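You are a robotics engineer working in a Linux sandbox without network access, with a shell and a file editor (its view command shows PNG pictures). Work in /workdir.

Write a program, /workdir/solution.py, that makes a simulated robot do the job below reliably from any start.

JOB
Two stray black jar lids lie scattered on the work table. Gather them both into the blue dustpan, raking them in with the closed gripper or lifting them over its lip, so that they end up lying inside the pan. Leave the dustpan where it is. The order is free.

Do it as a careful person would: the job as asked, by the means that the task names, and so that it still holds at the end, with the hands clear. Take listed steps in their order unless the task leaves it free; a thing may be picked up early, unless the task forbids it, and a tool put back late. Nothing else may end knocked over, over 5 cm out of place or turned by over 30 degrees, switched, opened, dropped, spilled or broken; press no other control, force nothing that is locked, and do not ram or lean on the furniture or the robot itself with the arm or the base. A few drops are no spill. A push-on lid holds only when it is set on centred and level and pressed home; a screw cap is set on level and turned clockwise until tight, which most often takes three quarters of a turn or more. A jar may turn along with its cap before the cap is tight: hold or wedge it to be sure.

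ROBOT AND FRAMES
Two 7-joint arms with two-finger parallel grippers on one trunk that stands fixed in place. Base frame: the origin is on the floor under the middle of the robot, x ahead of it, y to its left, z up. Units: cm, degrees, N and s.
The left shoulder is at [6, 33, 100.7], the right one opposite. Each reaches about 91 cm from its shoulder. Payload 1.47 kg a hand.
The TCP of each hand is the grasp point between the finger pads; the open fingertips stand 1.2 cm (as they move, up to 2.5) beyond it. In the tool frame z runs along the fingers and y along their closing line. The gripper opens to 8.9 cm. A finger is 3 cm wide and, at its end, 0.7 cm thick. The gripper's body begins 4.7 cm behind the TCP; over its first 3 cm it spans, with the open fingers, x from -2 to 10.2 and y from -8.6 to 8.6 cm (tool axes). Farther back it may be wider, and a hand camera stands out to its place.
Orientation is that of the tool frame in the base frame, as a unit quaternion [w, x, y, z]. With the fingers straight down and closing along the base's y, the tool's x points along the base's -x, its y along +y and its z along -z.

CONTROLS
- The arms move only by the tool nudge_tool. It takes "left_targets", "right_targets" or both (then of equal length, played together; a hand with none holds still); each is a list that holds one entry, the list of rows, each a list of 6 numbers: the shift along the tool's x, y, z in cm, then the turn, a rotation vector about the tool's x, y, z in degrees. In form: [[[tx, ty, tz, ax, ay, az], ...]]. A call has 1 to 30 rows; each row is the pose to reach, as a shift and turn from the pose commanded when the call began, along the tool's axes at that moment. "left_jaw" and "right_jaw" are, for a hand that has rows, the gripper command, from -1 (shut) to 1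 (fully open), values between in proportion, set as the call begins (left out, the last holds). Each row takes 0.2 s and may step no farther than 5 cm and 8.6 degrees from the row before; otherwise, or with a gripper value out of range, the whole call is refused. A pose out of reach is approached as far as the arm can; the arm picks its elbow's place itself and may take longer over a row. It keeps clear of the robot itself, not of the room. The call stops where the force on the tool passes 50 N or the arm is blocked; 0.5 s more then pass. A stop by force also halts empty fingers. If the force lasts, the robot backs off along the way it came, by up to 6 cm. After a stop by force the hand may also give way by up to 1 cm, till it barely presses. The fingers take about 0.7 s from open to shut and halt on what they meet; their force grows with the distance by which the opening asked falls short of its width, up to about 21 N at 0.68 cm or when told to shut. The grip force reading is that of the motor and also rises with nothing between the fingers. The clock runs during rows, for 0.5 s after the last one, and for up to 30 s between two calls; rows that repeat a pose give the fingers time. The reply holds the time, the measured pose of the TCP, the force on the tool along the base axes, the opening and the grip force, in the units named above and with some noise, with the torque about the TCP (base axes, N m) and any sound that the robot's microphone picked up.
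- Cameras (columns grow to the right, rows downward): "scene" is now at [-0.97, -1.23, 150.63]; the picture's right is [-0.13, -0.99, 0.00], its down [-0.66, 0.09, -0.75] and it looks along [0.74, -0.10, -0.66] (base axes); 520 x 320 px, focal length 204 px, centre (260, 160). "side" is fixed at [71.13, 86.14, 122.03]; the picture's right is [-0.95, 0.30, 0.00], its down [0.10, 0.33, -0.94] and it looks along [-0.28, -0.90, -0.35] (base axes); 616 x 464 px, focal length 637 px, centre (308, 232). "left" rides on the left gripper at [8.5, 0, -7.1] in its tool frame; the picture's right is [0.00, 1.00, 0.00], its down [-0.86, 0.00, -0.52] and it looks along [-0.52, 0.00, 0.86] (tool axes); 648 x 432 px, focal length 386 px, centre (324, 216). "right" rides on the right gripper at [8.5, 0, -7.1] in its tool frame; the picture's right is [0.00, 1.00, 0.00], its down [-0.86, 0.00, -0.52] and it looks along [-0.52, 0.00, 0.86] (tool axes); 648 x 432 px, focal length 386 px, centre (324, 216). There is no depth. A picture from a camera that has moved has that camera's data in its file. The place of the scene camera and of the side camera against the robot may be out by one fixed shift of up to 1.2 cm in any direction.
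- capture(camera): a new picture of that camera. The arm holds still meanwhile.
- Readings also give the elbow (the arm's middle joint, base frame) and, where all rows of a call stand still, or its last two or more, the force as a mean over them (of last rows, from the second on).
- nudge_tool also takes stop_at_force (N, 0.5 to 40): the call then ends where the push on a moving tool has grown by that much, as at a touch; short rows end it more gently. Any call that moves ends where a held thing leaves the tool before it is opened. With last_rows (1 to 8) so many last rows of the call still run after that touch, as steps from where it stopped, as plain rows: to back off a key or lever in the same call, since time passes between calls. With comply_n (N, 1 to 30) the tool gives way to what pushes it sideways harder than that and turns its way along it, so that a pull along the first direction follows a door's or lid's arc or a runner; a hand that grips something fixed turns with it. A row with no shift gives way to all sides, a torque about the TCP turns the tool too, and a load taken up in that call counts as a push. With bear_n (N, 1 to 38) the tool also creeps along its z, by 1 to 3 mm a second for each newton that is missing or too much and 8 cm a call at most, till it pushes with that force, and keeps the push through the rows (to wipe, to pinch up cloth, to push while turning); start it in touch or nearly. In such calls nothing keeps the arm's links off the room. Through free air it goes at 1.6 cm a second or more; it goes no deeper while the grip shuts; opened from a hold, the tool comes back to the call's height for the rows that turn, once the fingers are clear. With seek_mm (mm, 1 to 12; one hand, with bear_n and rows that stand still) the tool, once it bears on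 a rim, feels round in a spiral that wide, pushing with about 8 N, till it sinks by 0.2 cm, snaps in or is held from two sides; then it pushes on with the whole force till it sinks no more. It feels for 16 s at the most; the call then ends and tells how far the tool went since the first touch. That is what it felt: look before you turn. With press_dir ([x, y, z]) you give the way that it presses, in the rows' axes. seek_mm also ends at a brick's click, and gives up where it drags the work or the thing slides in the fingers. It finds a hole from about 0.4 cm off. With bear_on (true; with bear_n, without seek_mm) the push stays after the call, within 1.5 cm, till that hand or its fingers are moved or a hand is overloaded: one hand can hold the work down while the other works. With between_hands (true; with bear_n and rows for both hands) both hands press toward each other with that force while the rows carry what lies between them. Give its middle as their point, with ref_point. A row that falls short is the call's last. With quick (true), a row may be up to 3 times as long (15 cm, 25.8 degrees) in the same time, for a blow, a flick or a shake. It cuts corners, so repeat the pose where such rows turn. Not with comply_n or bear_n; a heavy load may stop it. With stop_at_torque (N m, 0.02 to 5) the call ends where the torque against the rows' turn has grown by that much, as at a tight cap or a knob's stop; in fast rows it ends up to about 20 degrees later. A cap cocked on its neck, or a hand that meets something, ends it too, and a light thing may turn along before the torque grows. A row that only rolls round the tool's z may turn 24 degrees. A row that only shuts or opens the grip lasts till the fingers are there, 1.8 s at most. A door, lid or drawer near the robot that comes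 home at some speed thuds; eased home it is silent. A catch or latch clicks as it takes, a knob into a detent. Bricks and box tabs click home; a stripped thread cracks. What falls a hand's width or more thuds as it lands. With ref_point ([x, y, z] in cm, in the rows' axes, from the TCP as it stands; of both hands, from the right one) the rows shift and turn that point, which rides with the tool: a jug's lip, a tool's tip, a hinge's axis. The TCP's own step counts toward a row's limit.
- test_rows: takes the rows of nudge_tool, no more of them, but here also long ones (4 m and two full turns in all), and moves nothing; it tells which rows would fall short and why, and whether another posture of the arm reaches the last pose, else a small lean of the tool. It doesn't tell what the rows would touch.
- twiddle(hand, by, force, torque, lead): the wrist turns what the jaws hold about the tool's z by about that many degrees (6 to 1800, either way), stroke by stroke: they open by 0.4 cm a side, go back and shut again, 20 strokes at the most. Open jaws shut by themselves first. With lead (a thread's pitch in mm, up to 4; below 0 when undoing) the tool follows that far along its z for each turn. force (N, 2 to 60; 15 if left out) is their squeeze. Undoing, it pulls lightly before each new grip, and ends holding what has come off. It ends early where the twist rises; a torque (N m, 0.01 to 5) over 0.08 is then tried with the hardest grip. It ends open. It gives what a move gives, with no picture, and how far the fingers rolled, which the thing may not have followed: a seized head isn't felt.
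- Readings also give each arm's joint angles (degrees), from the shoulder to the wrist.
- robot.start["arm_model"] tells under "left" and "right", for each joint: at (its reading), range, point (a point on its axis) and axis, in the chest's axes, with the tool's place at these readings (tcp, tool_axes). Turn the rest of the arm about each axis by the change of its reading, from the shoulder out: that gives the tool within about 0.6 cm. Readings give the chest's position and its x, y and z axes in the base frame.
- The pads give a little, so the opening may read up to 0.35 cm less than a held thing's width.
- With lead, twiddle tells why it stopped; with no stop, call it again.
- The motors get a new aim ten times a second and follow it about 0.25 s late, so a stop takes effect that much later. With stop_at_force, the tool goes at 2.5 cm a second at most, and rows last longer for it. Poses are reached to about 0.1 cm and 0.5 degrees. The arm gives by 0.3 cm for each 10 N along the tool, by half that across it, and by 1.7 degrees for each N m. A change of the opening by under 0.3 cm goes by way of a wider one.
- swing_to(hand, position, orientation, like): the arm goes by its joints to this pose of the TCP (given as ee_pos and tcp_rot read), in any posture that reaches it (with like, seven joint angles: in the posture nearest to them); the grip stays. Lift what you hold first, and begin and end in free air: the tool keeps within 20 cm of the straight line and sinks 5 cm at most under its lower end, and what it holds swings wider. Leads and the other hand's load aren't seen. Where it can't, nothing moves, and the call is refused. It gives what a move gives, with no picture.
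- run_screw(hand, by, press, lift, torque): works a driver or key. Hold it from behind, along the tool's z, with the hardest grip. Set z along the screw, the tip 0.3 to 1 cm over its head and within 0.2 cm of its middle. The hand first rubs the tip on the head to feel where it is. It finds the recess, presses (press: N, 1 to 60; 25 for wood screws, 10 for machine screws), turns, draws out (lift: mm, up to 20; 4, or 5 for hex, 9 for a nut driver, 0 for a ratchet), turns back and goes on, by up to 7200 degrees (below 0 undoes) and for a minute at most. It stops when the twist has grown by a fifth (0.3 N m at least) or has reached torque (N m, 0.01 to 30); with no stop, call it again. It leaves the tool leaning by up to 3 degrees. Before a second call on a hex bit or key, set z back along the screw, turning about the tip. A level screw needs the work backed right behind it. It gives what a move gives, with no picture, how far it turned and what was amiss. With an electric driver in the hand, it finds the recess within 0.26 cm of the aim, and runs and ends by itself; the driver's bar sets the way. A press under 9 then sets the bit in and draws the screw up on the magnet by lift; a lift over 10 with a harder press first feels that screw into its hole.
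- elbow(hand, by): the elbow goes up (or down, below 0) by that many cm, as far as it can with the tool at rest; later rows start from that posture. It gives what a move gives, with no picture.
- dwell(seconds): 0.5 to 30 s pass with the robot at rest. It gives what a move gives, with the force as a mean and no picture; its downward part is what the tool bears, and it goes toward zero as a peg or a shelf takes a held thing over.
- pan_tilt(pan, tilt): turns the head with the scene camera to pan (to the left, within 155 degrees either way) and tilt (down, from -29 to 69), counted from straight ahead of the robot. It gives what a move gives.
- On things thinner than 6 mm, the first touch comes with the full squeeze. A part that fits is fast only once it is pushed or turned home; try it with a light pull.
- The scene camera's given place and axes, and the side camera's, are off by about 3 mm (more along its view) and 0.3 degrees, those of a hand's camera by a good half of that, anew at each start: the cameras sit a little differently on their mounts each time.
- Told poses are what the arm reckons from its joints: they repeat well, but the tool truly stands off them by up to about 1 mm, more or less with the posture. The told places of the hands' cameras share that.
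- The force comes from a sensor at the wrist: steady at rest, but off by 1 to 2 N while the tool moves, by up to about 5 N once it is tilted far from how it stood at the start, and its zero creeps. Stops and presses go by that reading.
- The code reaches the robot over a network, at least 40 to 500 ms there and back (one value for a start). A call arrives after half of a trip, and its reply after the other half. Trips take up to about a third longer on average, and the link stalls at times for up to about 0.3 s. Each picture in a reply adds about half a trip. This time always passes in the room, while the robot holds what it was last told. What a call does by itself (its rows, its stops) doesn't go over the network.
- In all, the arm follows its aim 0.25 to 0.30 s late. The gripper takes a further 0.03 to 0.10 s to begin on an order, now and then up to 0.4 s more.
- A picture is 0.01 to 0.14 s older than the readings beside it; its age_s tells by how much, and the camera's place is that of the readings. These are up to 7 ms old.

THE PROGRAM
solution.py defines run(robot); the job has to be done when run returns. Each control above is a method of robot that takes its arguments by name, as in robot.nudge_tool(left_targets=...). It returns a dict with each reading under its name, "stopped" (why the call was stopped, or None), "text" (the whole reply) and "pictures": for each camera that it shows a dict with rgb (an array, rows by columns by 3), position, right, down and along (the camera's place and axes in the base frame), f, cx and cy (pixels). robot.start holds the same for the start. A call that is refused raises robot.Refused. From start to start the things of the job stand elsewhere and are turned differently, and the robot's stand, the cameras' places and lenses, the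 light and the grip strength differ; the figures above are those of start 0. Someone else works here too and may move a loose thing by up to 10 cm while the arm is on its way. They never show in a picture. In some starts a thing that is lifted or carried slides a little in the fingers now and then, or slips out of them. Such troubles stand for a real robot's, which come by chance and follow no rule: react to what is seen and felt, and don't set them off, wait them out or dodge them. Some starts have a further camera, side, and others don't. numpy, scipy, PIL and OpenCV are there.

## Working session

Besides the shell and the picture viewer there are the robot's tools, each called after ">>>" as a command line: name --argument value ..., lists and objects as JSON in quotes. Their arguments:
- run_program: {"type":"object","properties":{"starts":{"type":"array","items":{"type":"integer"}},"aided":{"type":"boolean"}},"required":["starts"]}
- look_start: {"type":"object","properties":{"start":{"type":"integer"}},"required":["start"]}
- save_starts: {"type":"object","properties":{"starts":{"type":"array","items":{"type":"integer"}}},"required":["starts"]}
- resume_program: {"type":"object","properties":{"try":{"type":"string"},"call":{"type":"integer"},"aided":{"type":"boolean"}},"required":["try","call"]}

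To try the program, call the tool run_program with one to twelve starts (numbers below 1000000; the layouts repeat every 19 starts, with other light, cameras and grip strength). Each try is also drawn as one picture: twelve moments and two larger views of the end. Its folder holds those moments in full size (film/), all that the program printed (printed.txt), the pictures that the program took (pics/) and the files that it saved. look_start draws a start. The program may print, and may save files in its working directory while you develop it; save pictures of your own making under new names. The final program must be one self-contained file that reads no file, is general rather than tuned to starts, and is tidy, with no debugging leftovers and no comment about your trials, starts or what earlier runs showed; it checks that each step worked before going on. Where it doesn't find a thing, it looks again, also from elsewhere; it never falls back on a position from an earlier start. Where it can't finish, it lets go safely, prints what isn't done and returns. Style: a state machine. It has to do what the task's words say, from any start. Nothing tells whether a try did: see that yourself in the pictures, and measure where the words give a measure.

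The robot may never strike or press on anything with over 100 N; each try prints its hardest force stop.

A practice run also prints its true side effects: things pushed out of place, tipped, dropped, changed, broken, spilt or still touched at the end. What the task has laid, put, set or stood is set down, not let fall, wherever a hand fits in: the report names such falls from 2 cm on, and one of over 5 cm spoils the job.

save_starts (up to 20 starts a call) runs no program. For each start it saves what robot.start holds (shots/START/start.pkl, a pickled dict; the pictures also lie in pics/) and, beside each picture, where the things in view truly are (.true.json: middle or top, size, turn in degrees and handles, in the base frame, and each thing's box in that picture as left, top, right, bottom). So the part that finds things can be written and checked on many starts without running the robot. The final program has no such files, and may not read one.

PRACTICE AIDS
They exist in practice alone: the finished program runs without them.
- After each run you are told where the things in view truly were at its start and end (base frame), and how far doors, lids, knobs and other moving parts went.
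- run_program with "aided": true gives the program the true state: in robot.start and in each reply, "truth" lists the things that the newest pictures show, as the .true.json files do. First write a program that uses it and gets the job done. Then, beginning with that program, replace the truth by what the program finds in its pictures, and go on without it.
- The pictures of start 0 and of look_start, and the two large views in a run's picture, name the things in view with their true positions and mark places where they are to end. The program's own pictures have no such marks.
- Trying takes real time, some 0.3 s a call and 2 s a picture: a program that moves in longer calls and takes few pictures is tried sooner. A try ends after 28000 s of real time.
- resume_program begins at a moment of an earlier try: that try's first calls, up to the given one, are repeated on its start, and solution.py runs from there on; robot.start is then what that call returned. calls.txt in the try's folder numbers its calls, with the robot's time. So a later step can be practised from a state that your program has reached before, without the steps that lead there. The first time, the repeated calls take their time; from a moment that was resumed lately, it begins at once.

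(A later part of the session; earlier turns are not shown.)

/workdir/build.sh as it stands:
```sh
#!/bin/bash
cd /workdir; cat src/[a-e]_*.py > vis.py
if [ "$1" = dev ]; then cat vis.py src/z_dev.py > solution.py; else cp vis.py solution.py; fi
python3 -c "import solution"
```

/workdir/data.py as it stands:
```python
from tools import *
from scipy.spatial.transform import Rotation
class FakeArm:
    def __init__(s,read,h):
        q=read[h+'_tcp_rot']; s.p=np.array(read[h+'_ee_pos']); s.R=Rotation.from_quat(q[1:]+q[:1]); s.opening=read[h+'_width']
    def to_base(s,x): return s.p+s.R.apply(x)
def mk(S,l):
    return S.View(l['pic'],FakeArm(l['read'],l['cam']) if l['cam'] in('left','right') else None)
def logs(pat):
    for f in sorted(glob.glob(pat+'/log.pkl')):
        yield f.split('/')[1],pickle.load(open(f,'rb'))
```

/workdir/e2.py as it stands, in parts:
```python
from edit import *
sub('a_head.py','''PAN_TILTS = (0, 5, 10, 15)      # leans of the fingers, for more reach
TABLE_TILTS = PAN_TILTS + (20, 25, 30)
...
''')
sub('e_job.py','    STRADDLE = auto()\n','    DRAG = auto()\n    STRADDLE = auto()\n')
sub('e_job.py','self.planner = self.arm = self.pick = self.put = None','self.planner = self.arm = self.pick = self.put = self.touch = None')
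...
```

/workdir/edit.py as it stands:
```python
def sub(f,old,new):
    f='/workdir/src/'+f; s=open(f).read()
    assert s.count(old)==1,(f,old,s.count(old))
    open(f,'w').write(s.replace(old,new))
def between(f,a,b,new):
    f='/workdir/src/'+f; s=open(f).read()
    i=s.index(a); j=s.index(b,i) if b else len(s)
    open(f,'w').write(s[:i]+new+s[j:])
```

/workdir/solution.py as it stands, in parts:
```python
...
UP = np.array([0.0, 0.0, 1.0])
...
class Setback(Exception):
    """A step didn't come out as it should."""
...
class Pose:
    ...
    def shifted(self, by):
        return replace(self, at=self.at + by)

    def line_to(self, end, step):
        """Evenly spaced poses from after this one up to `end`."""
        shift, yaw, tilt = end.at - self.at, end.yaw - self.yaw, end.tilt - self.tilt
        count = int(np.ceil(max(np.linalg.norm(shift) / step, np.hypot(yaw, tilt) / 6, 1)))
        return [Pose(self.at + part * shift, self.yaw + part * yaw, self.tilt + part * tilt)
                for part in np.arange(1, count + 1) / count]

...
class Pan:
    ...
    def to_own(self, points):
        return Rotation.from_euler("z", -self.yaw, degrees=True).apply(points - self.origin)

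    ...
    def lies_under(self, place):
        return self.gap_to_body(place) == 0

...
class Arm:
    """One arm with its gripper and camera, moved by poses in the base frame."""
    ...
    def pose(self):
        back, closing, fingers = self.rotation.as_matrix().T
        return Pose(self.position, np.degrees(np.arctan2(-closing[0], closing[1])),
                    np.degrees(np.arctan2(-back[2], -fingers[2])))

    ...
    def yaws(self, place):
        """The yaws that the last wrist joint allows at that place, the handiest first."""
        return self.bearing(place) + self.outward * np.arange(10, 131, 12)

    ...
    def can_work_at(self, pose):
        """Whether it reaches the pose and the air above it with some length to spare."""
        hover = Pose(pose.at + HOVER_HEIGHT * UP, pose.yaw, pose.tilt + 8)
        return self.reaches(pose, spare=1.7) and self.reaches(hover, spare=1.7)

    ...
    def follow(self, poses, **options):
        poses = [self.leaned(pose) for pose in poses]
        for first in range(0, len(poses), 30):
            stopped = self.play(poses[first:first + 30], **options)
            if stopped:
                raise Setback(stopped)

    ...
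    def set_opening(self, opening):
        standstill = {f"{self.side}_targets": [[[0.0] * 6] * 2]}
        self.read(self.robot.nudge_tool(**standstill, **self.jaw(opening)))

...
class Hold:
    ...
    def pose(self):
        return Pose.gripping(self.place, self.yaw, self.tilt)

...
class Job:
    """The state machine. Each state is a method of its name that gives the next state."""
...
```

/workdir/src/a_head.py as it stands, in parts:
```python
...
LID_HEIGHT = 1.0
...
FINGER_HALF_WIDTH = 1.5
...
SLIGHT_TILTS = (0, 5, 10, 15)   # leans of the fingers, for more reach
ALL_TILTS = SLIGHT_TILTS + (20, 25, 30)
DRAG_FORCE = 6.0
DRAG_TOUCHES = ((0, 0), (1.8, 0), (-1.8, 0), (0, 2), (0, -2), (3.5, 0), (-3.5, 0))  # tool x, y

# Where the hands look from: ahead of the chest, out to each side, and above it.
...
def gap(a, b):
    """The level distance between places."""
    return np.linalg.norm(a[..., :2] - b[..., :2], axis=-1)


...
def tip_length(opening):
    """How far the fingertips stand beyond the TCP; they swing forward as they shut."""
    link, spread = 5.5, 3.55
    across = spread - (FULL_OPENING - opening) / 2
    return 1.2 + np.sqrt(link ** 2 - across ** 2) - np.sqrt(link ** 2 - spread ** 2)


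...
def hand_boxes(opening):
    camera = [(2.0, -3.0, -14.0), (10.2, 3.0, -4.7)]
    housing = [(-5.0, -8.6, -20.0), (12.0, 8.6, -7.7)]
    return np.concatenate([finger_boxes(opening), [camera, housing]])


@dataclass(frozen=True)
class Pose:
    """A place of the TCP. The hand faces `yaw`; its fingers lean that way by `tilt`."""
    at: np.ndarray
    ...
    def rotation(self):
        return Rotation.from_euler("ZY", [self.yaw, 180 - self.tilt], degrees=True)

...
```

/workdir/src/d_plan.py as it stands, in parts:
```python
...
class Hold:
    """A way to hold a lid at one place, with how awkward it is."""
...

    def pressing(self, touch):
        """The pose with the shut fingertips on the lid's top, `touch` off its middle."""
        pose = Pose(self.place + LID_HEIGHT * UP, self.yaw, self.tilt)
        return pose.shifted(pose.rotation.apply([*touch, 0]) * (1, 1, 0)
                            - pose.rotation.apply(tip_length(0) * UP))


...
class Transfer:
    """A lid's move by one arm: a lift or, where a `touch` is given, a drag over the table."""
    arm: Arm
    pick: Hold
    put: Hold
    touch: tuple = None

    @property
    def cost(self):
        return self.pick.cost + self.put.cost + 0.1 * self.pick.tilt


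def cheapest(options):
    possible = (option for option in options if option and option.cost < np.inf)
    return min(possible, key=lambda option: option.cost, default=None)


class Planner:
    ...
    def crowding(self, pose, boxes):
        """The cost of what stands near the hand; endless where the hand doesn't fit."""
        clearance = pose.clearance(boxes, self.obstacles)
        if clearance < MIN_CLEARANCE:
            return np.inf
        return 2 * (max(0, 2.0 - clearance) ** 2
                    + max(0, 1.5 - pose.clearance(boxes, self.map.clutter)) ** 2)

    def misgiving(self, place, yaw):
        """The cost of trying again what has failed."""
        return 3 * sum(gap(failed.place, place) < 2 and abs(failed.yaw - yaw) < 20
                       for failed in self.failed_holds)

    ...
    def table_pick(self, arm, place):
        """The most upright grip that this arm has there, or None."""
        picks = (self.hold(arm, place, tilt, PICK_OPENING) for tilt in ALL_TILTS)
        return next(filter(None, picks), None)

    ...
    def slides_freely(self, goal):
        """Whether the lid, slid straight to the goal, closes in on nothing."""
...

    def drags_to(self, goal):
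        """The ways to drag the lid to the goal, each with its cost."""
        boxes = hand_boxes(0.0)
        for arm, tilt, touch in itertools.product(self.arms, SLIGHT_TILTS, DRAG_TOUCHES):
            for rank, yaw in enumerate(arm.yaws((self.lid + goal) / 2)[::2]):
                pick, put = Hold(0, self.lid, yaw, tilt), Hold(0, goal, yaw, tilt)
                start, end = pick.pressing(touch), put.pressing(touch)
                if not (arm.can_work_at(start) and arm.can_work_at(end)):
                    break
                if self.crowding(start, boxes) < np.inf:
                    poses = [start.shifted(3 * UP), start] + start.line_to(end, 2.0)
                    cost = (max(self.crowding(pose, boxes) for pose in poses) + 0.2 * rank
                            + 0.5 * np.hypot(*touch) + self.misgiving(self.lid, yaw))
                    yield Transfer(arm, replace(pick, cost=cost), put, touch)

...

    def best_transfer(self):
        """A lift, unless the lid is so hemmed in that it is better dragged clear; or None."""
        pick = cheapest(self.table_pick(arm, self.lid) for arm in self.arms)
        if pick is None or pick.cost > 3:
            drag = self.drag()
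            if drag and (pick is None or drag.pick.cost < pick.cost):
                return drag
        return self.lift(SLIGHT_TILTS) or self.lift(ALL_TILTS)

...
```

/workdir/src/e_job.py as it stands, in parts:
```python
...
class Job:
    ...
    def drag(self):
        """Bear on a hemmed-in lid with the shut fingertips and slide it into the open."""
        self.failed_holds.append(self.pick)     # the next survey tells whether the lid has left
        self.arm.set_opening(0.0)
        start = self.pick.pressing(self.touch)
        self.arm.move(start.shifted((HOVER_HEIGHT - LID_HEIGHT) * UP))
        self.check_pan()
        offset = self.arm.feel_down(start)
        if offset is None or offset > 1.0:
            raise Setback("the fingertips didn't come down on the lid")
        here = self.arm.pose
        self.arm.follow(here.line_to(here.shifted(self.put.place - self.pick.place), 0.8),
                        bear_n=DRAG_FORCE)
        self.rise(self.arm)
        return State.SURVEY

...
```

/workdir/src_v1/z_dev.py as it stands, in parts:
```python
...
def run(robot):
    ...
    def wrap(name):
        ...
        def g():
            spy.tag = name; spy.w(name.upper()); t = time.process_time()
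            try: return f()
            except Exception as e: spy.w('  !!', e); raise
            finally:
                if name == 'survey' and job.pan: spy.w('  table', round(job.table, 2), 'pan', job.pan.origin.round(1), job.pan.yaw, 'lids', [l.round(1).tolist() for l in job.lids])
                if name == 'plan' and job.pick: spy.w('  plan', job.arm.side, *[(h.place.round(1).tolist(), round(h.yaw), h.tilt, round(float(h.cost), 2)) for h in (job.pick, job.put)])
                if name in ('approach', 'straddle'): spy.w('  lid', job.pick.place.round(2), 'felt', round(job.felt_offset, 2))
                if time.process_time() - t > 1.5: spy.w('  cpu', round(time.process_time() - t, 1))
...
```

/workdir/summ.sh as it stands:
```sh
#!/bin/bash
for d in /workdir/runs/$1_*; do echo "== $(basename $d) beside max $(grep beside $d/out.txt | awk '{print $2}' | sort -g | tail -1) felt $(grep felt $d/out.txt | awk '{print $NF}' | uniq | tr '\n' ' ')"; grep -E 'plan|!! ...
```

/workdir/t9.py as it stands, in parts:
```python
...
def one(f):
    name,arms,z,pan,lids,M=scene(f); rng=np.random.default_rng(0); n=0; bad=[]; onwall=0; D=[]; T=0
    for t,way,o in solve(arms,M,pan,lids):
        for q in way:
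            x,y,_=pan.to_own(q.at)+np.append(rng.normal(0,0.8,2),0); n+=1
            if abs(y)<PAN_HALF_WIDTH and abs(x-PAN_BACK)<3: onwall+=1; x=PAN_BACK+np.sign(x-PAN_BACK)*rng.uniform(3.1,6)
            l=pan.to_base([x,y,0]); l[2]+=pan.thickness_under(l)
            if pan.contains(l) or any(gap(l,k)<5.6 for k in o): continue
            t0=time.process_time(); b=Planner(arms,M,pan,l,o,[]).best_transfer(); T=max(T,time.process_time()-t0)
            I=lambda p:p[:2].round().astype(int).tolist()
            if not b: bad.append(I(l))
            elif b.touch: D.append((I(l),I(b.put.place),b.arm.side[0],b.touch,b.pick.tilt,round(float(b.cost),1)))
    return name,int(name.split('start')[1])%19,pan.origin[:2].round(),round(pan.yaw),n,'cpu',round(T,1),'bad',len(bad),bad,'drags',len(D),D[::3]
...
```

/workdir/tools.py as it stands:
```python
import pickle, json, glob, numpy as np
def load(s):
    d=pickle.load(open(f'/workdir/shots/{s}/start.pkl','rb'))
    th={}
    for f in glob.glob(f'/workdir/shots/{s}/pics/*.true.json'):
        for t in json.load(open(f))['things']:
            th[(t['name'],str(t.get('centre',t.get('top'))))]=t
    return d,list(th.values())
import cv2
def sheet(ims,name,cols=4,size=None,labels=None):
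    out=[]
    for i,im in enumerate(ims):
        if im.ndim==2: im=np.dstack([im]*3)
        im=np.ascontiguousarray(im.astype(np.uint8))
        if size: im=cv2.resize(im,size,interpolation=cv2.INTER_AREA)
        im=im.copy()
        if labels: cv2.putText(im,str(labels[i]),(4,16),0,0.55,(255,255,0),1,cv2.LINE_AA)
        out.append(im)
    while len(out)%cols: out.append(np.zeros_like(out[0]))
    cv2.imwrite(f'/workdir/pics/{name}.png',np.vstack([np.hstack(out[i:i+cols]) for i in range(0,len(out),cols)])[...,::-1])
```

```bash
cd /workdir && cat > src/zz_drop.py <<'E'
_follow = Arm.follow; _carry = Job.carry
_drops = []
def _c(self):
    rng = np.random.default_rng(int(self.robot.start['pictures']['scene']['rgb'].sum()) + len(_drops))
    n_in = len(self.lids) - len(self.strays)
    if self.pan.lies_under(self.put.place) and n_in not in _drops:
        _drops.append(n_in)
        X = rng.uniform(-22, -8)
        way = [p.shifted(self.felt_offset * UP) for p in self.planner.way(self.arm, self.pick, self.put)]
        way = self.arm.pose.line_to(way[0], 1.0) + way[1:]
        k = next(i for i, p in enumerate(way) if self.pan.to_own(p.at)[0] > X)
        self.arm.follow(way[:max(k, 1)]); self.arm.set_opening(6.5)
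        raise Setback(f'TEST DROP at {self.pan.to_own(self.arm.position).round(1)}')
    return _carry(self)
Job.carry = _c
E
./build.sh dev && cat src/zz_drop.py >> solution.py && sed -i "s/spy.w('  plan', job.arm.side,/spy.w('  plan', job.arm.side, job.touch or '',/" src/z_dev.py solution.py && python3 -c "import solution"
```

```text
(no output)
```

>>> run_program --starts '[59,60,61,63,66,85]' --aided true

```text
start 59: the program ran to its end; ended at 207 s after 108 calls; force stops 0; side effects: none; picture: runs/008_start59/film.png
truly, at the start (base frame, cm): jar lid middle [62.0, -17.0, 82.5], turned -90.0 degrees; dustpan top [62.7, 19.5, 82.5], turned 88.0 degrees; jar lid middle [73.0, -23.0, 82.5], turned -90.0 degrees; dustpan middle [62.6, 15.7, 85.2], turned 88.0 degrees
truly, at the end (base frame, cm): jar lid middle [67.0, 20.0, 82.9], turned -45.0 degrees; dustpan top [62.7, 19.5, 82.5], turned 88.0 degrees; jar lid middle [57.9, 20.3, 82.9], turned -82.0 degrees; dustpan middle [62.6, 15.7, 85.2], turned 88.0 degrees; pigment jar middle [85.1, -20.2, 84.3], turned -35.0 degrees
truly, parts that move: lid drawer slides from 0 (shut) to 360 (open) mm: 0 at the start, 0 to 0 on the way, 0 at the end
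CARRY: TEST DROP at [-12.   -6.4  10.7]
DRAG: the right hand ended 1.0 cm and 0 degrees off
CARRY: TEST DROP at [-15.7   6.6   6.3]
Done: both lids lie in the dustpan.

start 60: the program ran to its end; ended at 259 s after 148 calls; force stops 0; side effects: none; picture: runs/008_start60/film.png
truly, at the start (base frame, cm): jar lid middle [62.0, -12.0, 82.5], turned -90.0 degrees; dustpan top [65.7, 30.3, 82.5], turned 89.0 degrees; jar lid middle [73.0, -18.0, 82.5], turned -90.0 degrees; dustpan middle [65.7, 26.5, 85.2], turned 89.0 degrees
truly, at the end (base frame, cm): jar lid middle [61.4, 30.5, 82.9], turned 10.0 degrees; dustpan top [65.7, 30.3, 82.5], turned 89.0 degrees; jar lid middle [72.1, 10.1, 84.8], turned -5.0 degrees; dustpan middle [65.7, 26.5, 85.2], turned 89.0 degrees; pigment jar middle [85.1, -15.2, 84.3], turned -35.0 degrees; pigment jar middle [86.0, -23.7, 84.3], turned 85.0 degrees; pigment jar middle [89.4, -19.0, 84.3], turned -70.0 degrees; pigment jar middle [90.2, -12.9, 84.3], turned -170.0 degrees; pigment jar middle [89.8, -27.9, 84.3], turned 170.0 degrees; pigment jar middle [93.0, -23.3, 84.3], turned -110.0 degrees; pigment jar middle [94.7, -17.2, 84.3], turned -80.0 degrees; grinding plate middle [93.0, 24.0, 82.5], turned -88.0 degrees; pigment jar middle [95.8, -11.4, 84.3], turned 170.0 degrees; pigment jar middle [93.8, -31.8, 84.3], turned -50.0 degrees; lid drawer middle [76.0, 30.0, 70.3], slid to 0.0 (shut 0.0, open 36.0); pigment jar middle [98.5, -21.7, 84.3], turned -150.0 degrees
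truly, parts that move: lid drawer slides from 0 (shut) to 360 (open) mm: 0 at the start, 0 to 0 on the way, 0 at the end
CARRY: TEST DROP at [-13.9  -6.5   9.3]
CARRY: TEST DROP at [-12.   -6.4   8.9]
DRAG: the left hand ended 1.0 cm and 0 degrees off
DRAG: the left hand ended 1.0 cm and 0 degrees off
Not done: 1 of 2 lids not seen in the dustpan (no further lid is to be seen).

start 61: the program ran to its end; ended at 172 s after 95 calls; force stops 0; side effects: none; picture: runs/008_start61/film.png
truly, at the start (base frame, cm): jar lid middle [67.0, -12.0, 82.5], turned -90.0 degrees; dustpan top [70.3, 21.3, 82.5], turned 91.0 degrees; jar lid middle [78.0, -18.0, 82.5], turned -90.0 degrees; dustpan middle [70.4, 17.5, 85.2], turned 91.0 degrees
truly, at the end (base frame, cm): jar lid middle [75.0, 22.1, 82.9], turned -73.0 degrees; dustpan top [70.3, 21.3, 82.5], turned 91.0 degrees; jar lid middle [63.9, 11.0, 84.6], turned -68.0 degrees; dustpan middle [70.4, 17.5, 85.2], turned 91.0 degrees; pigment jar middle [90.1, -15.2, 84.3], turned -35.0 degrees; pigment jar middle [91.0, -23.7, 84.3], turned 85.0 degrees; pigment jar middle [94.4, -19.0, 84.3], turned -70.0 degrees; pigment jar middle [95.2, -12.9, 84.3], turned -170.0 degrees; pigment jar middle [94.8, -27.9, 84.3], turned 170.0 degrees; pigment jar middle [98.0, -23.3, 84.3], turned -110.0 degrees; pigment jar middle [99.7, -17.2, 84.3], turned -80.0 degrees; grinding plate middle [98.0, 24.0, 82.5], turned -88.0 degrees; lid drawer middle [81.0, 30.0, 70.3], slid to 0.0 (shut 0.0, open 36.0); pigment jar middle [100.8, -11.4, 84.3], turned 170.0 degrees; pigment jar middle [98.8, -31.8, 84.3], turned -50.0 degrees; pigment jar middle [103.5, -21.7, 84.3], turned -150.0 degrees
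truly, parts that move: lid drawer slides from 0 (shut) to 360 (open) mm: 0 at the start, 0 to 0 on the way, 0 at the end
CARRY: TEST DROP at [-13.8   6.7  10.9]
CARRY: TEST DROP at [-10.2   6.5   9.2]
Not done: 1 of 2 lids not seen in the dustpan (no further lid is to be seen).

start 63: the program ran to its end; ended at 278 s after 133 calls; force stops 0; side effects: none; picture: runs/008_start63/film.png
truly, at the start (base frame, cm): jar lid middle [57.0, -12.0, 82.5], turned -90.0 degrees; dustpan top [58.4, 25.1, 82.5], turned 87.0 degrees; jar lid middle [68.0, -18.0, 82.5], turned -90.0 degrees; dustpan middle [58.2, 21.3, 85.2], turned 87.0 degrees
truly, at the end (base frame, cm): jar lid middle [53.5, 26.1, 82.9], turned -59.0 degrees; dustpan top [58.4, 25.1, 82.5], turned 87.0 degrees; jar lid middle [62.3, 25.9, 82.9], turned -144.0 degrees; dustpan middle [58.2, 21.3, 85.2], turned 87.0 degrees; pigment jar middle [80.1, -15.2, 84.3], turned -35.0 degrees; pigment jar middle [81.0, -23.7, 84.3], turned 85.0 degrees; pigment jar middle [84.4, -19.0, 84.3], turned -70.0 degrees; pigment jar middle [85.2, -12.9, 84.3], turned -170.0 degrees
truly, parts that move: lid drawer slides from 0 (shut) to 360 (open) mm: 0 at the start, 0 to 0 on the way, 0 at the end
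CARRY: TEST DROP at [-17.5   6.5   4.2]
CARRY: TEST DROP at [-15.7  -6.5   6.7]
STRADDLE: the lid isn't between the fingers
Done: both lids lie in the dustpan.

start 66: the program ran to its end; ended at 176 s after 115 calls; force stops 0; side effects: none; picture: runs/008_start66/film.png
truly, at the start (base frame, cm): jar lid middle [67.0, -12.0, 82.5], turned -90.0 degrees; dustpan top [70.1, 16.4, 82.5], turned 81.0 degrees; jar lid middle [78.0, -18.0, 82.5], turned -90.0 degrees; dustpan middle [69.5, 12.7, 85.2], turned 81.0 degrees
truly, at the end (base frame, cm): jar lid middle [65.6, 17.9, 82.9], turned -30.0 degrees; dustpan top [70.1, 16.4, 82.5], turned 81.0 degrees; jar lid middle [74.7, 16.6, 82.9], turned -62.0 degrees; dustpan middle [69.5, 12.7, 85.2], turned 81.0 degrees
truly, parts that move: lid drawer slides from 0 (shut) to 360 (open) mm: 0 at the start, 0 to 0 on the way, 0 at the end
CARRY: TEST DROP at [-21.2   6.6   4.5]
CARRY: TEST DROP at [-21.2   6.6   4.5]
Done: both lids lie in the dustpan.

start 85: the program ran to its end; ended at 278 s after 144 calls; force stops 0; side effects: none; picture: runs/008_start85/film.png
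truly, at the start (base frame, cm): jar lid middle [67.0, -12.0, 82.5], turned -90.0 degrees; dustpan top [70.1, 16.4, 82.5], turned 81.0 degrees; jar lid middle [78.0, -18.0, 82.5], turned -90.0 degrees; dustpan middle [69.5, 12.7, 85.2], turned 81.0 degrees
truly, at the end (base frame, cm): jar lid middle [66.0, 17.7, 82.9], turned -14.0 degrees; dustpan top [70.1, 16.4, 82.5], turned 81.0 degrees; jar lid middle [75.2, 16.4, 82.9], turned -137.0 degrees; dustpan middle [69.5, 12.7, 85.2], turned 81.0 degrees
truly, parts that move: lid drawer slides from 0 (shut) to 360 (open) mm: 0 at the start, 0 to 0 on the way, 0 at the end
CARRY: TEST DROP at [-13.8   6.6  10.7]
CARRY: TEST DROP at [-13.8   6.6   9.7]
Done: both lids lie in the dustpan.
```

```bash
cd /workdir && for s in 59 60 61 63 85; do echo "== $s"; awk '/TEST DROP/{on=1} on' runs/008_start$s/out.txt | awk '/^DRAG/{d=1} /^(SURVEY|RECOVER)/{d=0} /^SURVEY/{sv=1} /^(PLAN|WITH)/{sv=0} d&&/nudge/ || /plan|!!/ || sv&&/truth/' | sed -E 's/\(\[[0-9. ,]*82.5\], 8[0-9].0\),?//; s/\[-?[0-9]+, -?[0-9]+, .*-?[0-9]+\]//' | cut -c1-125; done | head -120
python3 -c "
from data import *
ims=[]
for n,L in logs('runs/008_start6[01]'):
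    ls=[l for l in L if l['cam']=='left'][-5:]
    ims+=[l['pic']['rgb'] for l in (ls[0],ls[4])]+[[l for l in L if l['cam']=='right'][-5]['pic']['rgb']]
sheet(ims,'a',3)"
```

```text
== 59
  !! TEST DROP at [-12.   -6.4  10.7]
    truth [([68.5, 7.0, 82.5], 0),  ([73.0, -23.0, 82.5], 0)]
  plan right (1.8, 0) ([68.3, 6.9, 82.3], 18, 5, 3.56) ([71.0, -4.5, 82.3], 18, 5, 0.58)
    54.5 nudge right 2 [68.31, 6.88, 93.68] w 0.0 F [-0.3, 0.0, 0.2]   
    55.8 nudge right 2 [66.41, 6.39, 93.73] w 0.0 F [0.0, -0.1, 0.0]   
    61.6 nudge right 19 [66.36, 6.36, 85.54] w 0.0 F [-0.4, -0.3, 0.6]  stopped in row 13 (right hand): the force on the tool
    65.5 nudge right 15 [69.23, -4.81, 84.57] w 0.0 F [-0.9, 3.3, 5.9]   
  !! the right hand ended 1.0 cm and 0 degrees off
    truth [([68.9, 6.1, 82.5], 0),  ([73.0, -23.0, 82.5], 0)]
  plan left (-1.8, 0) ([68.6, 5.9, 82.3], -21, 10, 4.6) ([62.0, -12.0, 82.3], -21, 10, 0.95)
    81.6 nudge left 2 [68.62, 5.87, 93.8] w 0.0 F [0.4, 0.0, 0.0]   
    82.7 nudge left 1 [69.87, 5.66, 93.47] w 0.0 F [0.3, 0.3, 0.4]   
    88.4 nudge left 19 [69.96, 5.5, 85.75] w 0.0 F [0.2, 0.4, 0.5]  stopped in row 14 (left hand): the force on the tool chan
    94.4 nudge left 25 [63.29, -12.54, 85.58] w 0.0 F [0.7, 0.4, 0.4]   
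    96.2 nudge left 4 [63.27, -12.5, 93.35] w 0.0 F [0.4, 0.2, 0.1]   
    truth [([63.8, -9.1, 82.5], 0),  ([73.0, -23.0, 82.5], 0)]
  plan left  ([63.5, -9.2, 82.3], -26, 5, 0.82) ([67.1, 20.0, 82.7], -2, 5, 0.32)
    truth [([67.0, 20.0, 82.9], 0),  ([73.0, -23.0, 82.5], 0)]
  plan right  ([72.8, -23.0, 82.3], -2, 5, 0.0) ([54.9, 19.4, 82.7], 1, 5, 3.05)
  !! TEST DROP at [-15.7   6.6   6.3]
    truth [([67.0, 20.0, 82.9], 0),  ([53.3, 3.3, 82.5], 0)]
  plan left  ([53.1, 3.2, 82.3], -22, 0, 1.37) ([58.1, 20.3, 82.7], -4, 0, 0.32)
    truth [([67.0, 20.0, 82.9], 0),  ([57.9, 20.3, 82.9], 0)]
== 60
  !! TEST DROP at [-13.9  -6.5   9.3]
    truth [([72.3, 16.3, 82.5], 0),  ([73.0, -18.0, 82.5], 0)]
  plan left (0, 0) ([72.2, 16.6, 82.0], -10, 5, 1.35) ([69.5, 1.5, 82.0], -10, 5, 0.77)
    48.9 nudge left 2 [72.16, 16.63, 93.51] w 0.0 F [0.0, -0.2, -0.2]   
    49.8 nudge left 1 [72.26, 16.41, 93.52] w 0.0 F [0.0, -0.2, -0.1]   
    55.2 nudge left 19 [72.37, 16.48, 85.59] w 0.0 F [0.1, -0.2, 0.3]  stopped in row 14 (left hand): the force on the tool c
    59.9 nudge left 20 [69.45, 1.46, 85.17] w 0.0 F [-0.1, -0.3, -0.1]   
    61.6 nudge left 4 [69.38, 1.44, 93.14] w 0.0 F [-0.3, -0.2, 0.0]   
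    truth [([70.7, 6.9, 82.5], 0),  ([73.0, -18.0, 82.5], 0)]
  plan left (0, 2) ([70.7, 7.2, 82.0], -15, 0, 1.15) ([68.0, 0.0, 82.0], -15, 0, 0.39)
    73.5 nudge left 2 [70.68, 7.27, 93.27] w 0.0 F [-0.2, -0.1, 0.0]   
    74.5 nudge left 1 [71.22, 9.13, 93.36] w 0.0 F [-0.2, 0.0, -0.3]   
    79.7 nudge left 19 [71.2, 9.06, 85.49] w 0.0 F [0.0, 0.2, 0.9]  stopped in row 13 (left hand): the force on the tool chan
    82.4 nudge left 10 [68.46, 2.03, 85.46] w 0.0 F [0.2, 2.6, 7.0]   
    83.9 nudge left 4 [68.41, 2.05, 92.89] w 0.0 F [-0.2, -0.2, -0.5]   
    truth [([69.0, 1.8, 82.5], 0),  ([73.0, -18.0, 82.5], 0)]
  plan left  ([68.9, 2.2, 82.0], -16, 0, 0.0) ([61.1, 30.3, 82.4], 43, 0, 0.34)
    truth [([61.4, 30.5, 82.9], 0),  ([73.0, -18.0, 82.5], 0)]
  plan right  ([73.0, -17.7, 82.0], 3, 0, 0.0) ([62.0, -9.0, 82.0], 13, 0, 2.96)
    truth [([61.4, 30.5, 82.9], 0),  ([61.8, -9.1, 82.5], 0)]
  plan left  ([61.7, -8.8, 82.0], -27, 0, 0.0) ([70.1, 31.2, 82.4], 8, 0, 0.39)
  !! TEST DROP at [-12.   -6.4   8.9]
    truth [([61.4, 30.5, 82.9], 0),  ([72.3, 18.9, 82.5], 0)]
  plan left (0, -2) ([72.2, 19.2, 82.0], -9, 5, 2.32) ([69.5, 1.5, 82.0], -9, 5, 0.89)
    191.9 nudge left 2 [72.26, 19.3, 93.5] w 0.0 F [-0.1, -0.2, -0.1]   
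    192.9 nudge left 1 [71.86, 17.19, 93.52] w 0.0 F [-0.1, -0.4, -0.2]   
    198.1 nudge left 19 [71.93, 17.18, 85.58] w 0.0 F [-0.2, -0.3, 0.3]  stopped in row 12 (left hand): the force on the tool
    203.5 nudge left 23 [69.07, -0.36, 84.55] w 0.0 F [0.2, 3.7, 6.3]   
  !! the left hand ended 1.0 cm and 0 degrees off
    truth [([61.4, 30.5, 82.9], 0),  ([72.0, 15.5, 82.5], 0)]
  plan left (1.8, 0) ([72.0, 16.0, 82.0], 16, 5, 3.26) ([74.0, 6.0, 82.0], 16, 5, 0.51)
    216.3 nudge left 2 [72.04, 16.03, 93.43] w 0.0 F [-0.1, -0.3, -0.3]   
    217.3 nudge left 1 [70.15, 15.24, 93.47] w 0.0 F [0.0, -0.2, -0.3]   
    222.6 nudge left 19 [70.19, 15.2, 85.57] w 0.0 F [0.0, -0.4, 0.6]  stopped in row 13 (left hand): the force on the tool c
    225.9 nudge left 13 [72.3, 5.69, 84.56] w 0.0 F [-0.7, 3.0, 5.1]   
  !! the left hand ended 1.0 cm and 0 degrees off
    truth [([61.4, 30.5, 82.9], 0),  ([72.1, 10.1, 84.8], 90)]
== 61
  !! TEST DROP at [-13.8   6.7  10.9]
    truth [([63.6, 6.0, 82.5], 0), ([70.3, 21.3, 82.5], 91.0), ([78.0, -18.0, 82.5], 0)]
  plan left  ([63.6, 5.9, 81.9], -3, 0, 2.2) ([74.8, 22.1, 82.3], 1, 0, 0.31)
    truth [([75.0, 22.1, 82.9], 0), ([70.3, 21.3, 82.5], 91.0), ([78.0, -18.0, 82.5], 0)]
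  plan right  ([78.0, -18.0, 81.9], 2, 10, 0.0) ([65.0, -4.5, 81.9], 16, 10, 3.67)
    truth [([75.0, 22.1, 82.9], 0), ([70.3, 21.3, 82.5], 91.0), ([65.2, -4.5, 82.5], 0)]
  plan left  ([65.1, -4.5, 81.9], 2, 0, 0.2) ([65.8, 22.1, 82.3], 0, 0, 0.31)
  !! TEST DROP at [-10.2   6.5   9.2]
    truth [([75.0, 22.1, 82.9], 0), ([70.3, 21.3, 82.5], 91.0), ([63.9, 11.0, 84.6], 57)]
== 63
  !! TEST DROP at [-17.5   6.5   4.2]
    truth [([50.5, 6.3, 82.5], 0),  ([68.0, -18.0, 82.5], 0)]
  plan left  ([50.3, 6.2, 82.3], -9, 0, 0.1) ([53.6, 26.1, 82.7], 2, 0, 0.34)
    truth [([53.5, 26.1, 82.9], 0),  ([68.0, -18.0, 82.5], 0)]
  plan right  ([67.7, -18.0, 82.3], 4, 0, 0.0) ([60.5, -10.5, 82.3], 12, 0, 2.76)
    truth [([53.5, 26.1, 82.9], 0),  ([60.5, -10.4, 82.5], 0)]
  plan left  ([60.2, -10.4, 82.3], -29, 0, 0.0) ([62.6, 25.8, 82.7], 3, 0, 0.34)
  !! TEST DROP at [-15.7  -6.5   6.7]
    truth [([53.5, 26.1, 82.9], 0),  ([63.3, 8.6, 82.5], 0)]
  plan left  ([63.1, 8.5, 82.3], -13, 0, 2.83) ([62.5, 25.8, 82.7], 3, 0, 0.34)
  !! the lid isn't between the fingers
    truth [([53.5, 26.1, 82.9], 0),  ([63.3, 8.6, 82.5], 0)]
  plan left (0, 0) ([63.1, 8.6, 82.3], 8, 0, 0.35) ([65.0, 1.5, 82.3], 8, 0, 0.37)
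    190.5 nudge left 2 [63.09, 8.51, 93.5] w 0.0 F [0.0, 0.1, -0.2]   
    191.7 nudge left 1 [63.11, 8.42, 93.62] w 0.0 F [-0.2, 0.3, 0.0]   
    198.2 nudge left 19 [63.15, 8.43, 85.44] w 0.0 F [-0.6, 0.5, 0.9]  stopped in row 15 (left hand): the force on the tool c
    201.2 nudge left 10 [65.05, 1.44, 85.43] w 0.0 F [-1.1, 2.9, 7.0]   
    203.1 nudge left 4 [65.05, 1.44, 93.26] w 0.0 F [0.0, 0.0, 0.4]   
    truth [([53.5, 26.1, 82.9], 0),  ([64.9, 3.0, 82.5], 0)]
  plan right (0, 0) ([64.6, 2.9, 82.3], 21, 0, 0.13) ([63.5, 0.0, 82.3], 21, 0, 0.16)
    220.1 nudge right 2 [64.69, 2.9, 93.51] w 0.0 F [1.0, 0.3, 0.2]   
    221.3 nudge right 1 [64.58, 2.84, 93.78] w 0.0 F [1.0, 0.3, 0.0]   
    227.6 nudge right 19 [64.57, 2.87, 85.48] w 0.0 F [0.7, 0.2, 0.5]  stopped in row 14 (right hand): the force on the tool 
    229.4 nudge right 4 [63.57, 0.13, 85.47] w 0.0 F [1.4, 2.5, 6.4]   
    231.2 nudge right 4 [63.51, 0.09, 92.98] w 0.0 F [1.0, 0.4, 0.3]   
    truth [([53.5, 26.1, 82.9], 0),  ([64.2, 1.1, 82.5], 0)]
  plan left  ([63.9, 1.0, 82.3], 89, 0, 3.07) ([62.5, 25.8, 82.7], 3, 0, 0.34)
    truth [([53.5, 26.1, 82.9], 0),  ([62.3, 25.9, 82.9], 0)]
== 85
  !! TEST DROP at [-13.8   6.6  10.7]
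    truth [([62.0, 3.6, 82.5], 0),  ([78.0, -18.0, 82.5], 0)]
  plan right (3.5, 0) ([62.0, 3.3, 81.7], 15, 5, 2.13) ([69.5, -13.5, 81.7], 15, 5, 0.92)
    94.8 nudge right 2 [62.0, 3.24, 93.04] w 0.0 F [-0.1, 0.2, 0.2]   
    96.1 nudge right 2 [58.59, 2.4, 93.19] w 0.0 F [-0.1, -0.2, -0.1]   
    101.6 nudge right 19 [58.61, 2.39, 85.42] w 0.0 F [0.1, 0.1, 0.8]  stopped in row 12 (right hand): the force on the tool 
    107.1 nudge right 23 [66.05, -14.41, 84.56] w 0.0 F [-0.6, 3.1, 5.3]   
    108.7 nudge right 4 [66.05, -14.41, 92.64] w 0.0 F [-0.1, 0.2, -0.1]   
    truth [([62.5, 1.4, 82.5], 0),  ([78.0, -18.0, 82.5], 0)]
  plan left  ([62.4, 1.0, 81.7], -20, 0, 1.37) ([65.7, 17.7, 82.1], -4, 0, 0.34)
    truth [([66.0, 17.7, 82.9], 0),  ([78.0, -18.0, 82.5], 0)]
  plan right  ([77.9, -18.3, 81.7], 2, 10, 0.44) ([65.0, -15.0, 81.7], 7, 10, 4.84)
    truth [([66.0, 17.7, 82.9], 0),  ([65.6, -14.9, 82.5], 0)]
  plan right  ([65.6, -15.2, 81.7], 7, 0, 0.0) ([63.5, -12.0, 81.7], -62, 0, 5.38)
    truth [([66.0, 17.7, 82.9], 0),  ([63.7, -12.5, 82.5], 0)]
  plan left  ([63.6, -12.8, 81.7], 7, 15, 0.3) ([74.8, 17.3, 82.1], -3, 15, 0.61)
  !! TEST DROP at [-13.8   6.6   9.7]
    truth [([66.0, 17.7, 82.9], 0),  ([62.3, 1.7, 82.5], 0)]
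```

View /workdir/pics/a.png

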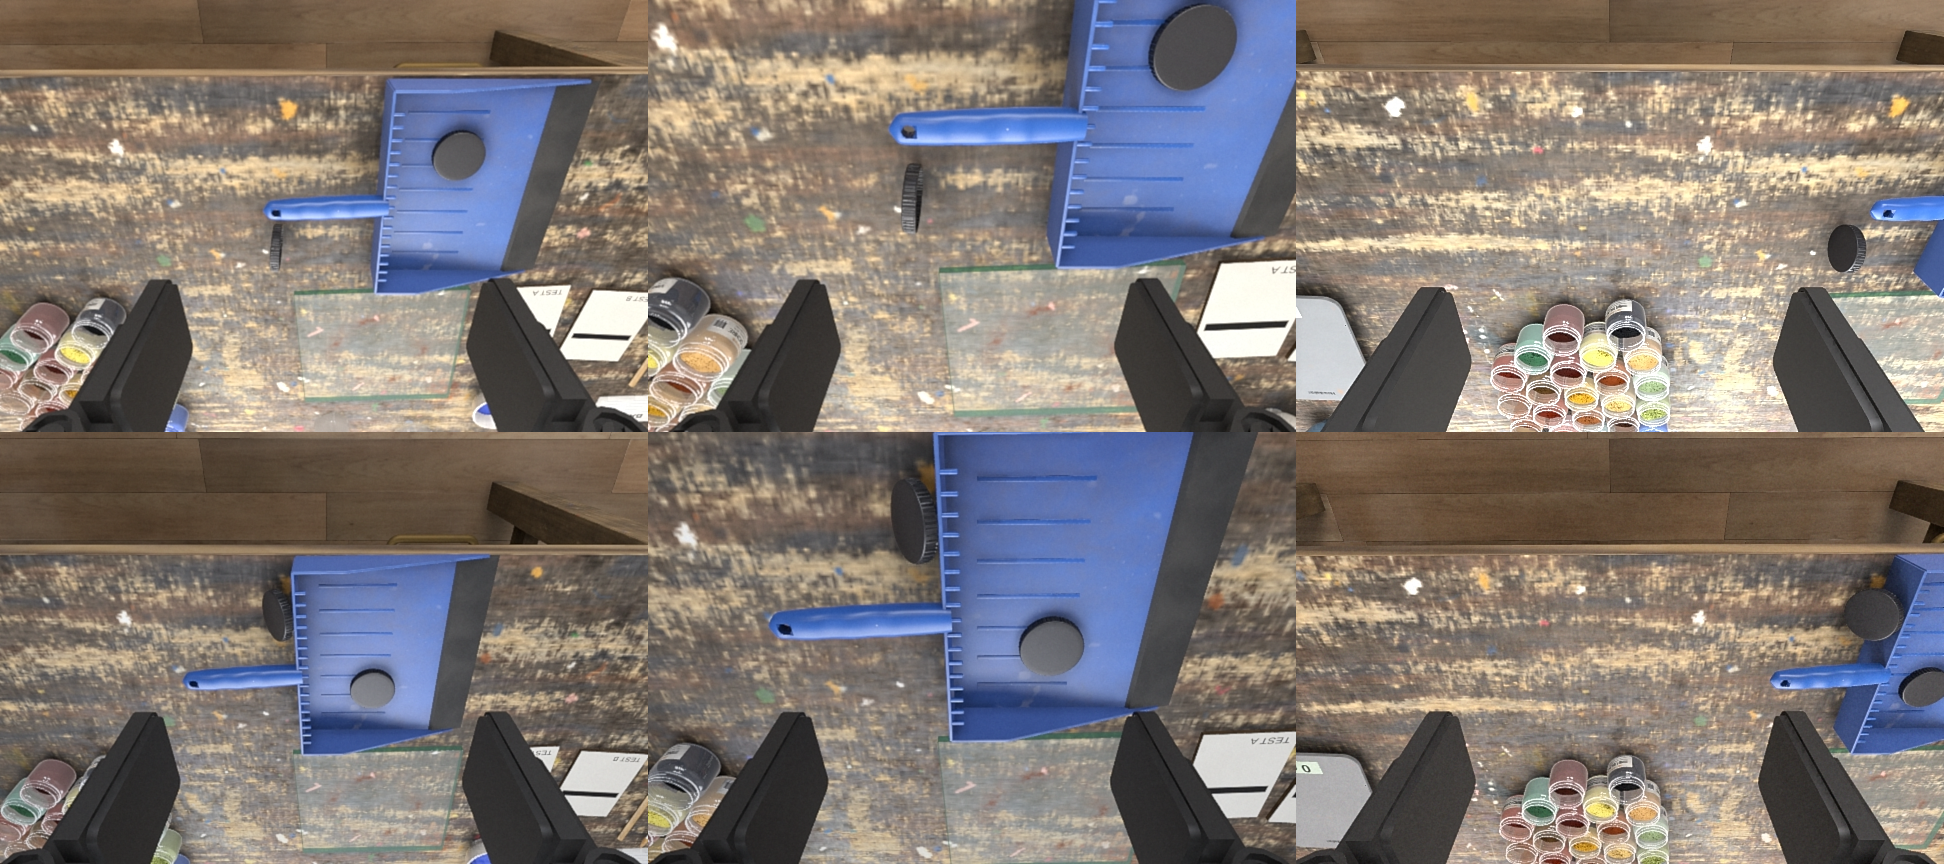

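```bash
cd /workdir && cat > e3.py <<'E'
from edit import *
sub('a_head.py','''DRAG_TOUCHES = ((0, 0), (1.8, 0), (-1.8, 0), (0, 2), (0, -2), (3.5, 0), (-3.5, 0))  # tool x, y
''','''# A dragged lid lags, so the fingertips must not start too near its leading edge:
# how far behind its middle they bear, and how long the stroke may then be.
DRAG_STROKES = ((1.0, 8.0), (0.0, 5.0))
''')
between('d_plan.py','    def pressing','\n\n@dataclass','''    def pressing(self, touch):
        """The pose with the shut fingertips' lowest edge on the lid, `touch` off its middle."""
        pose = Pose(self.place + touch + LID_HEIGHT * UP, self.yaw, self.tilt)
        edge = [FINGER_HALF_WIDTH * np.sign(self.tilt), 0, tip_length(0)]
        return pose.shifted(-pose.rotation.apply(edge))
''')
sub('d_plan.py','touch: tuple = None','touch: np.ndarray = None')
between('d_plan.py','    def drags_to','    def best_transfer','''    def strokes_toward(self, goal):
        """The strokes that drag the lid toward the goal, each with its cost."""
        boxes, distance = hand_boxes(0.0), gap(goal, self.lid)
        ahead = (goal - self.lid) * (1, 1, 0) / distance
        for arm, tilt, (behind, longest), aside in itertools.product(
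                self.arms, SLIGHT_TILTS, DRAG_STROKES, (0, -1.2, 1.2)):
            touch = aside * np.cross(UP, ahead) - behind * ahead
            length = min(longest, distance + 1.5)
            for rank, yaw in enumerate(arm.yaws(self.lid)[::2]):
                pick = Hold(0.2 * rank + 0.8 * abs(aside), self.lid, yaw, tilt)
                put = Hold(0.1 * (distance - length), self.lid + length * ahead, yaw, tilt)
                start, end = pick.pressing(touch), put.pressing(touch)
                if not (arm.can_work_at(start) and arm.can_work_at(end)):
                    break
                poses = [start.shifted(3 * UP), start] + start.line_to(end, 2.0)
                trouble = (max(self.crowding(pose, boxes) for pose in poses) / 2
                           + self.misgiving(self.lid, yaw))
                yield Transfer(arm, replace(pick, cost=pick.cost + trouble), put, touch)

    def drag(self):
        """A stroke toward a nearby spot where the lid is easy to grip, or None."""
        if self.pan.lies_under(self.lid):
            return None
        spots = [place for place, room in self.open_spots if room > 5 and gap(place, self.lid) < 24]
        goals = []
        for place in sorted(spots, key=lambda place: gap(place, self.lid)):
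            if all(gap(place, goal) > 6 for goal in goals) and self.slides_freely(place):
                pick = cheapest(self.table_pick(arm, place) for arm in self.arms)
                if pick and pick.cost < 0.3 and pick.tilt in SLIGHT_TILTS:
                    goals.append(place)
        return cheapest(stroke for goal in goals[:4] for stroke in self.strokes_toward(goal))

''')
sub('e_job.py','''        here = self.arm.pose
        self.arm.follow(here.line_to(here.shifted(self.put.place - self.pick.place), 0.8),
                        bear_n=DRAG_FORCE)
''','''        end = self.arm.pose.shifted(self.put.place - self.pick.place)
        self.arm.follow(self.arm.pose.line_to(end, 0.8), bear_n=DRAG_FORCE)
        if self.arm.position[2] < end.at[2] - LID_HEIGHT / 2:
            raise Setback("the fingertips ran off the lid")
''')
sub('z_dev.py',"job.touch or ''","'' if job.touch is None else job.touch.round(1)")
sub('a_head.py','DRAG_FORCE = 6.0','DRAG_FORCE = 5.0')
E
python3 e3.py && sed -i 's/elif b.touch:/elif b.touch is not None:/; s/b.touch,b.pick/b.touch.round(1)[:2].tolist(),b.pick/' t9.py && ./build.sh dev && time python3 t9.py && sed -i 's/rng.uniform(-22, -8)/rng.uniform(-16, -12)/' src/zz_drop.py && cat src/zz_drop.py >> solution.py
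```

```text
006_start3 3 [65. 30.] 89 56 cpu 1.5 bad 0 [] drags 12 [([71, 6], [69, 2], 'l', [0.0, 0.0], 5, 1.0), ([71, 12], [70, 4], 'l', [0.2, 1.0], 0, 0.4), ([71, 18], [72, 13], 'l', [0.0, 0.0], 0, 1.0), ([60, 16], [59, 8], 'l', [0.1, 1.0], 0, 0.1)]
006_start6 6 [58. 25.] 88 50 cpu 3.3 bad 0 [] drags 10 [([52, 11], [52, 3], 'l', [0.0, 1.0], 0, 1.2), ([64, 5], [66, 0], 'r', [0.0, 0.0], 0, -0.1), ([63, 12], [70, 8], 'l', [-0.9, 0.5], 0, 0.3), ([63, 11], [71, 8], 'l', [-0.9, 0.4], 0, 0.3)]
006_start9 9 [70. 16.] 81 60 cpu 1.5 bad 0 [] drags 6 [([61, 5], [62, 0], 'l', [0.0, 0.0], 0, 1.7), ([63, 4], [63, -1], 'l', [-1.2, -0.0], 0, 2.3)]
007_start40 2 [63. 19.] 88 50 cpu 2.8 bad 0 [] drags 10 [([67, -2], [70, -6], 'r', [-0.6, 0.8], 0, 0.1), ([69, 5], [68, 0], 'l', [0.0, 0.0], 0, 1.0), ([55, 6], [56, 2], 'l', [0.0, 0.0], 0, 1.5), ([55, 6], [57, -2], 'l', [-0.2, 1.0], 0, 1.4)]
007_start42 4 [70. 21.] 90 48 cpu 1.8 bad 0 [] drags 8 [([63, 7], [64, 2], 'l', [0.0, 0.0], 0, -0.1), ([66, 9], [64, 4], 'l', [0.0, 0.0], 0, 0.9), ([63, 8], [64, 2], 'l', [-0.0, 1.0], 0, 0.1)]
real	1m43.540s
user	3m11.815s
sys	0m0.096s
```

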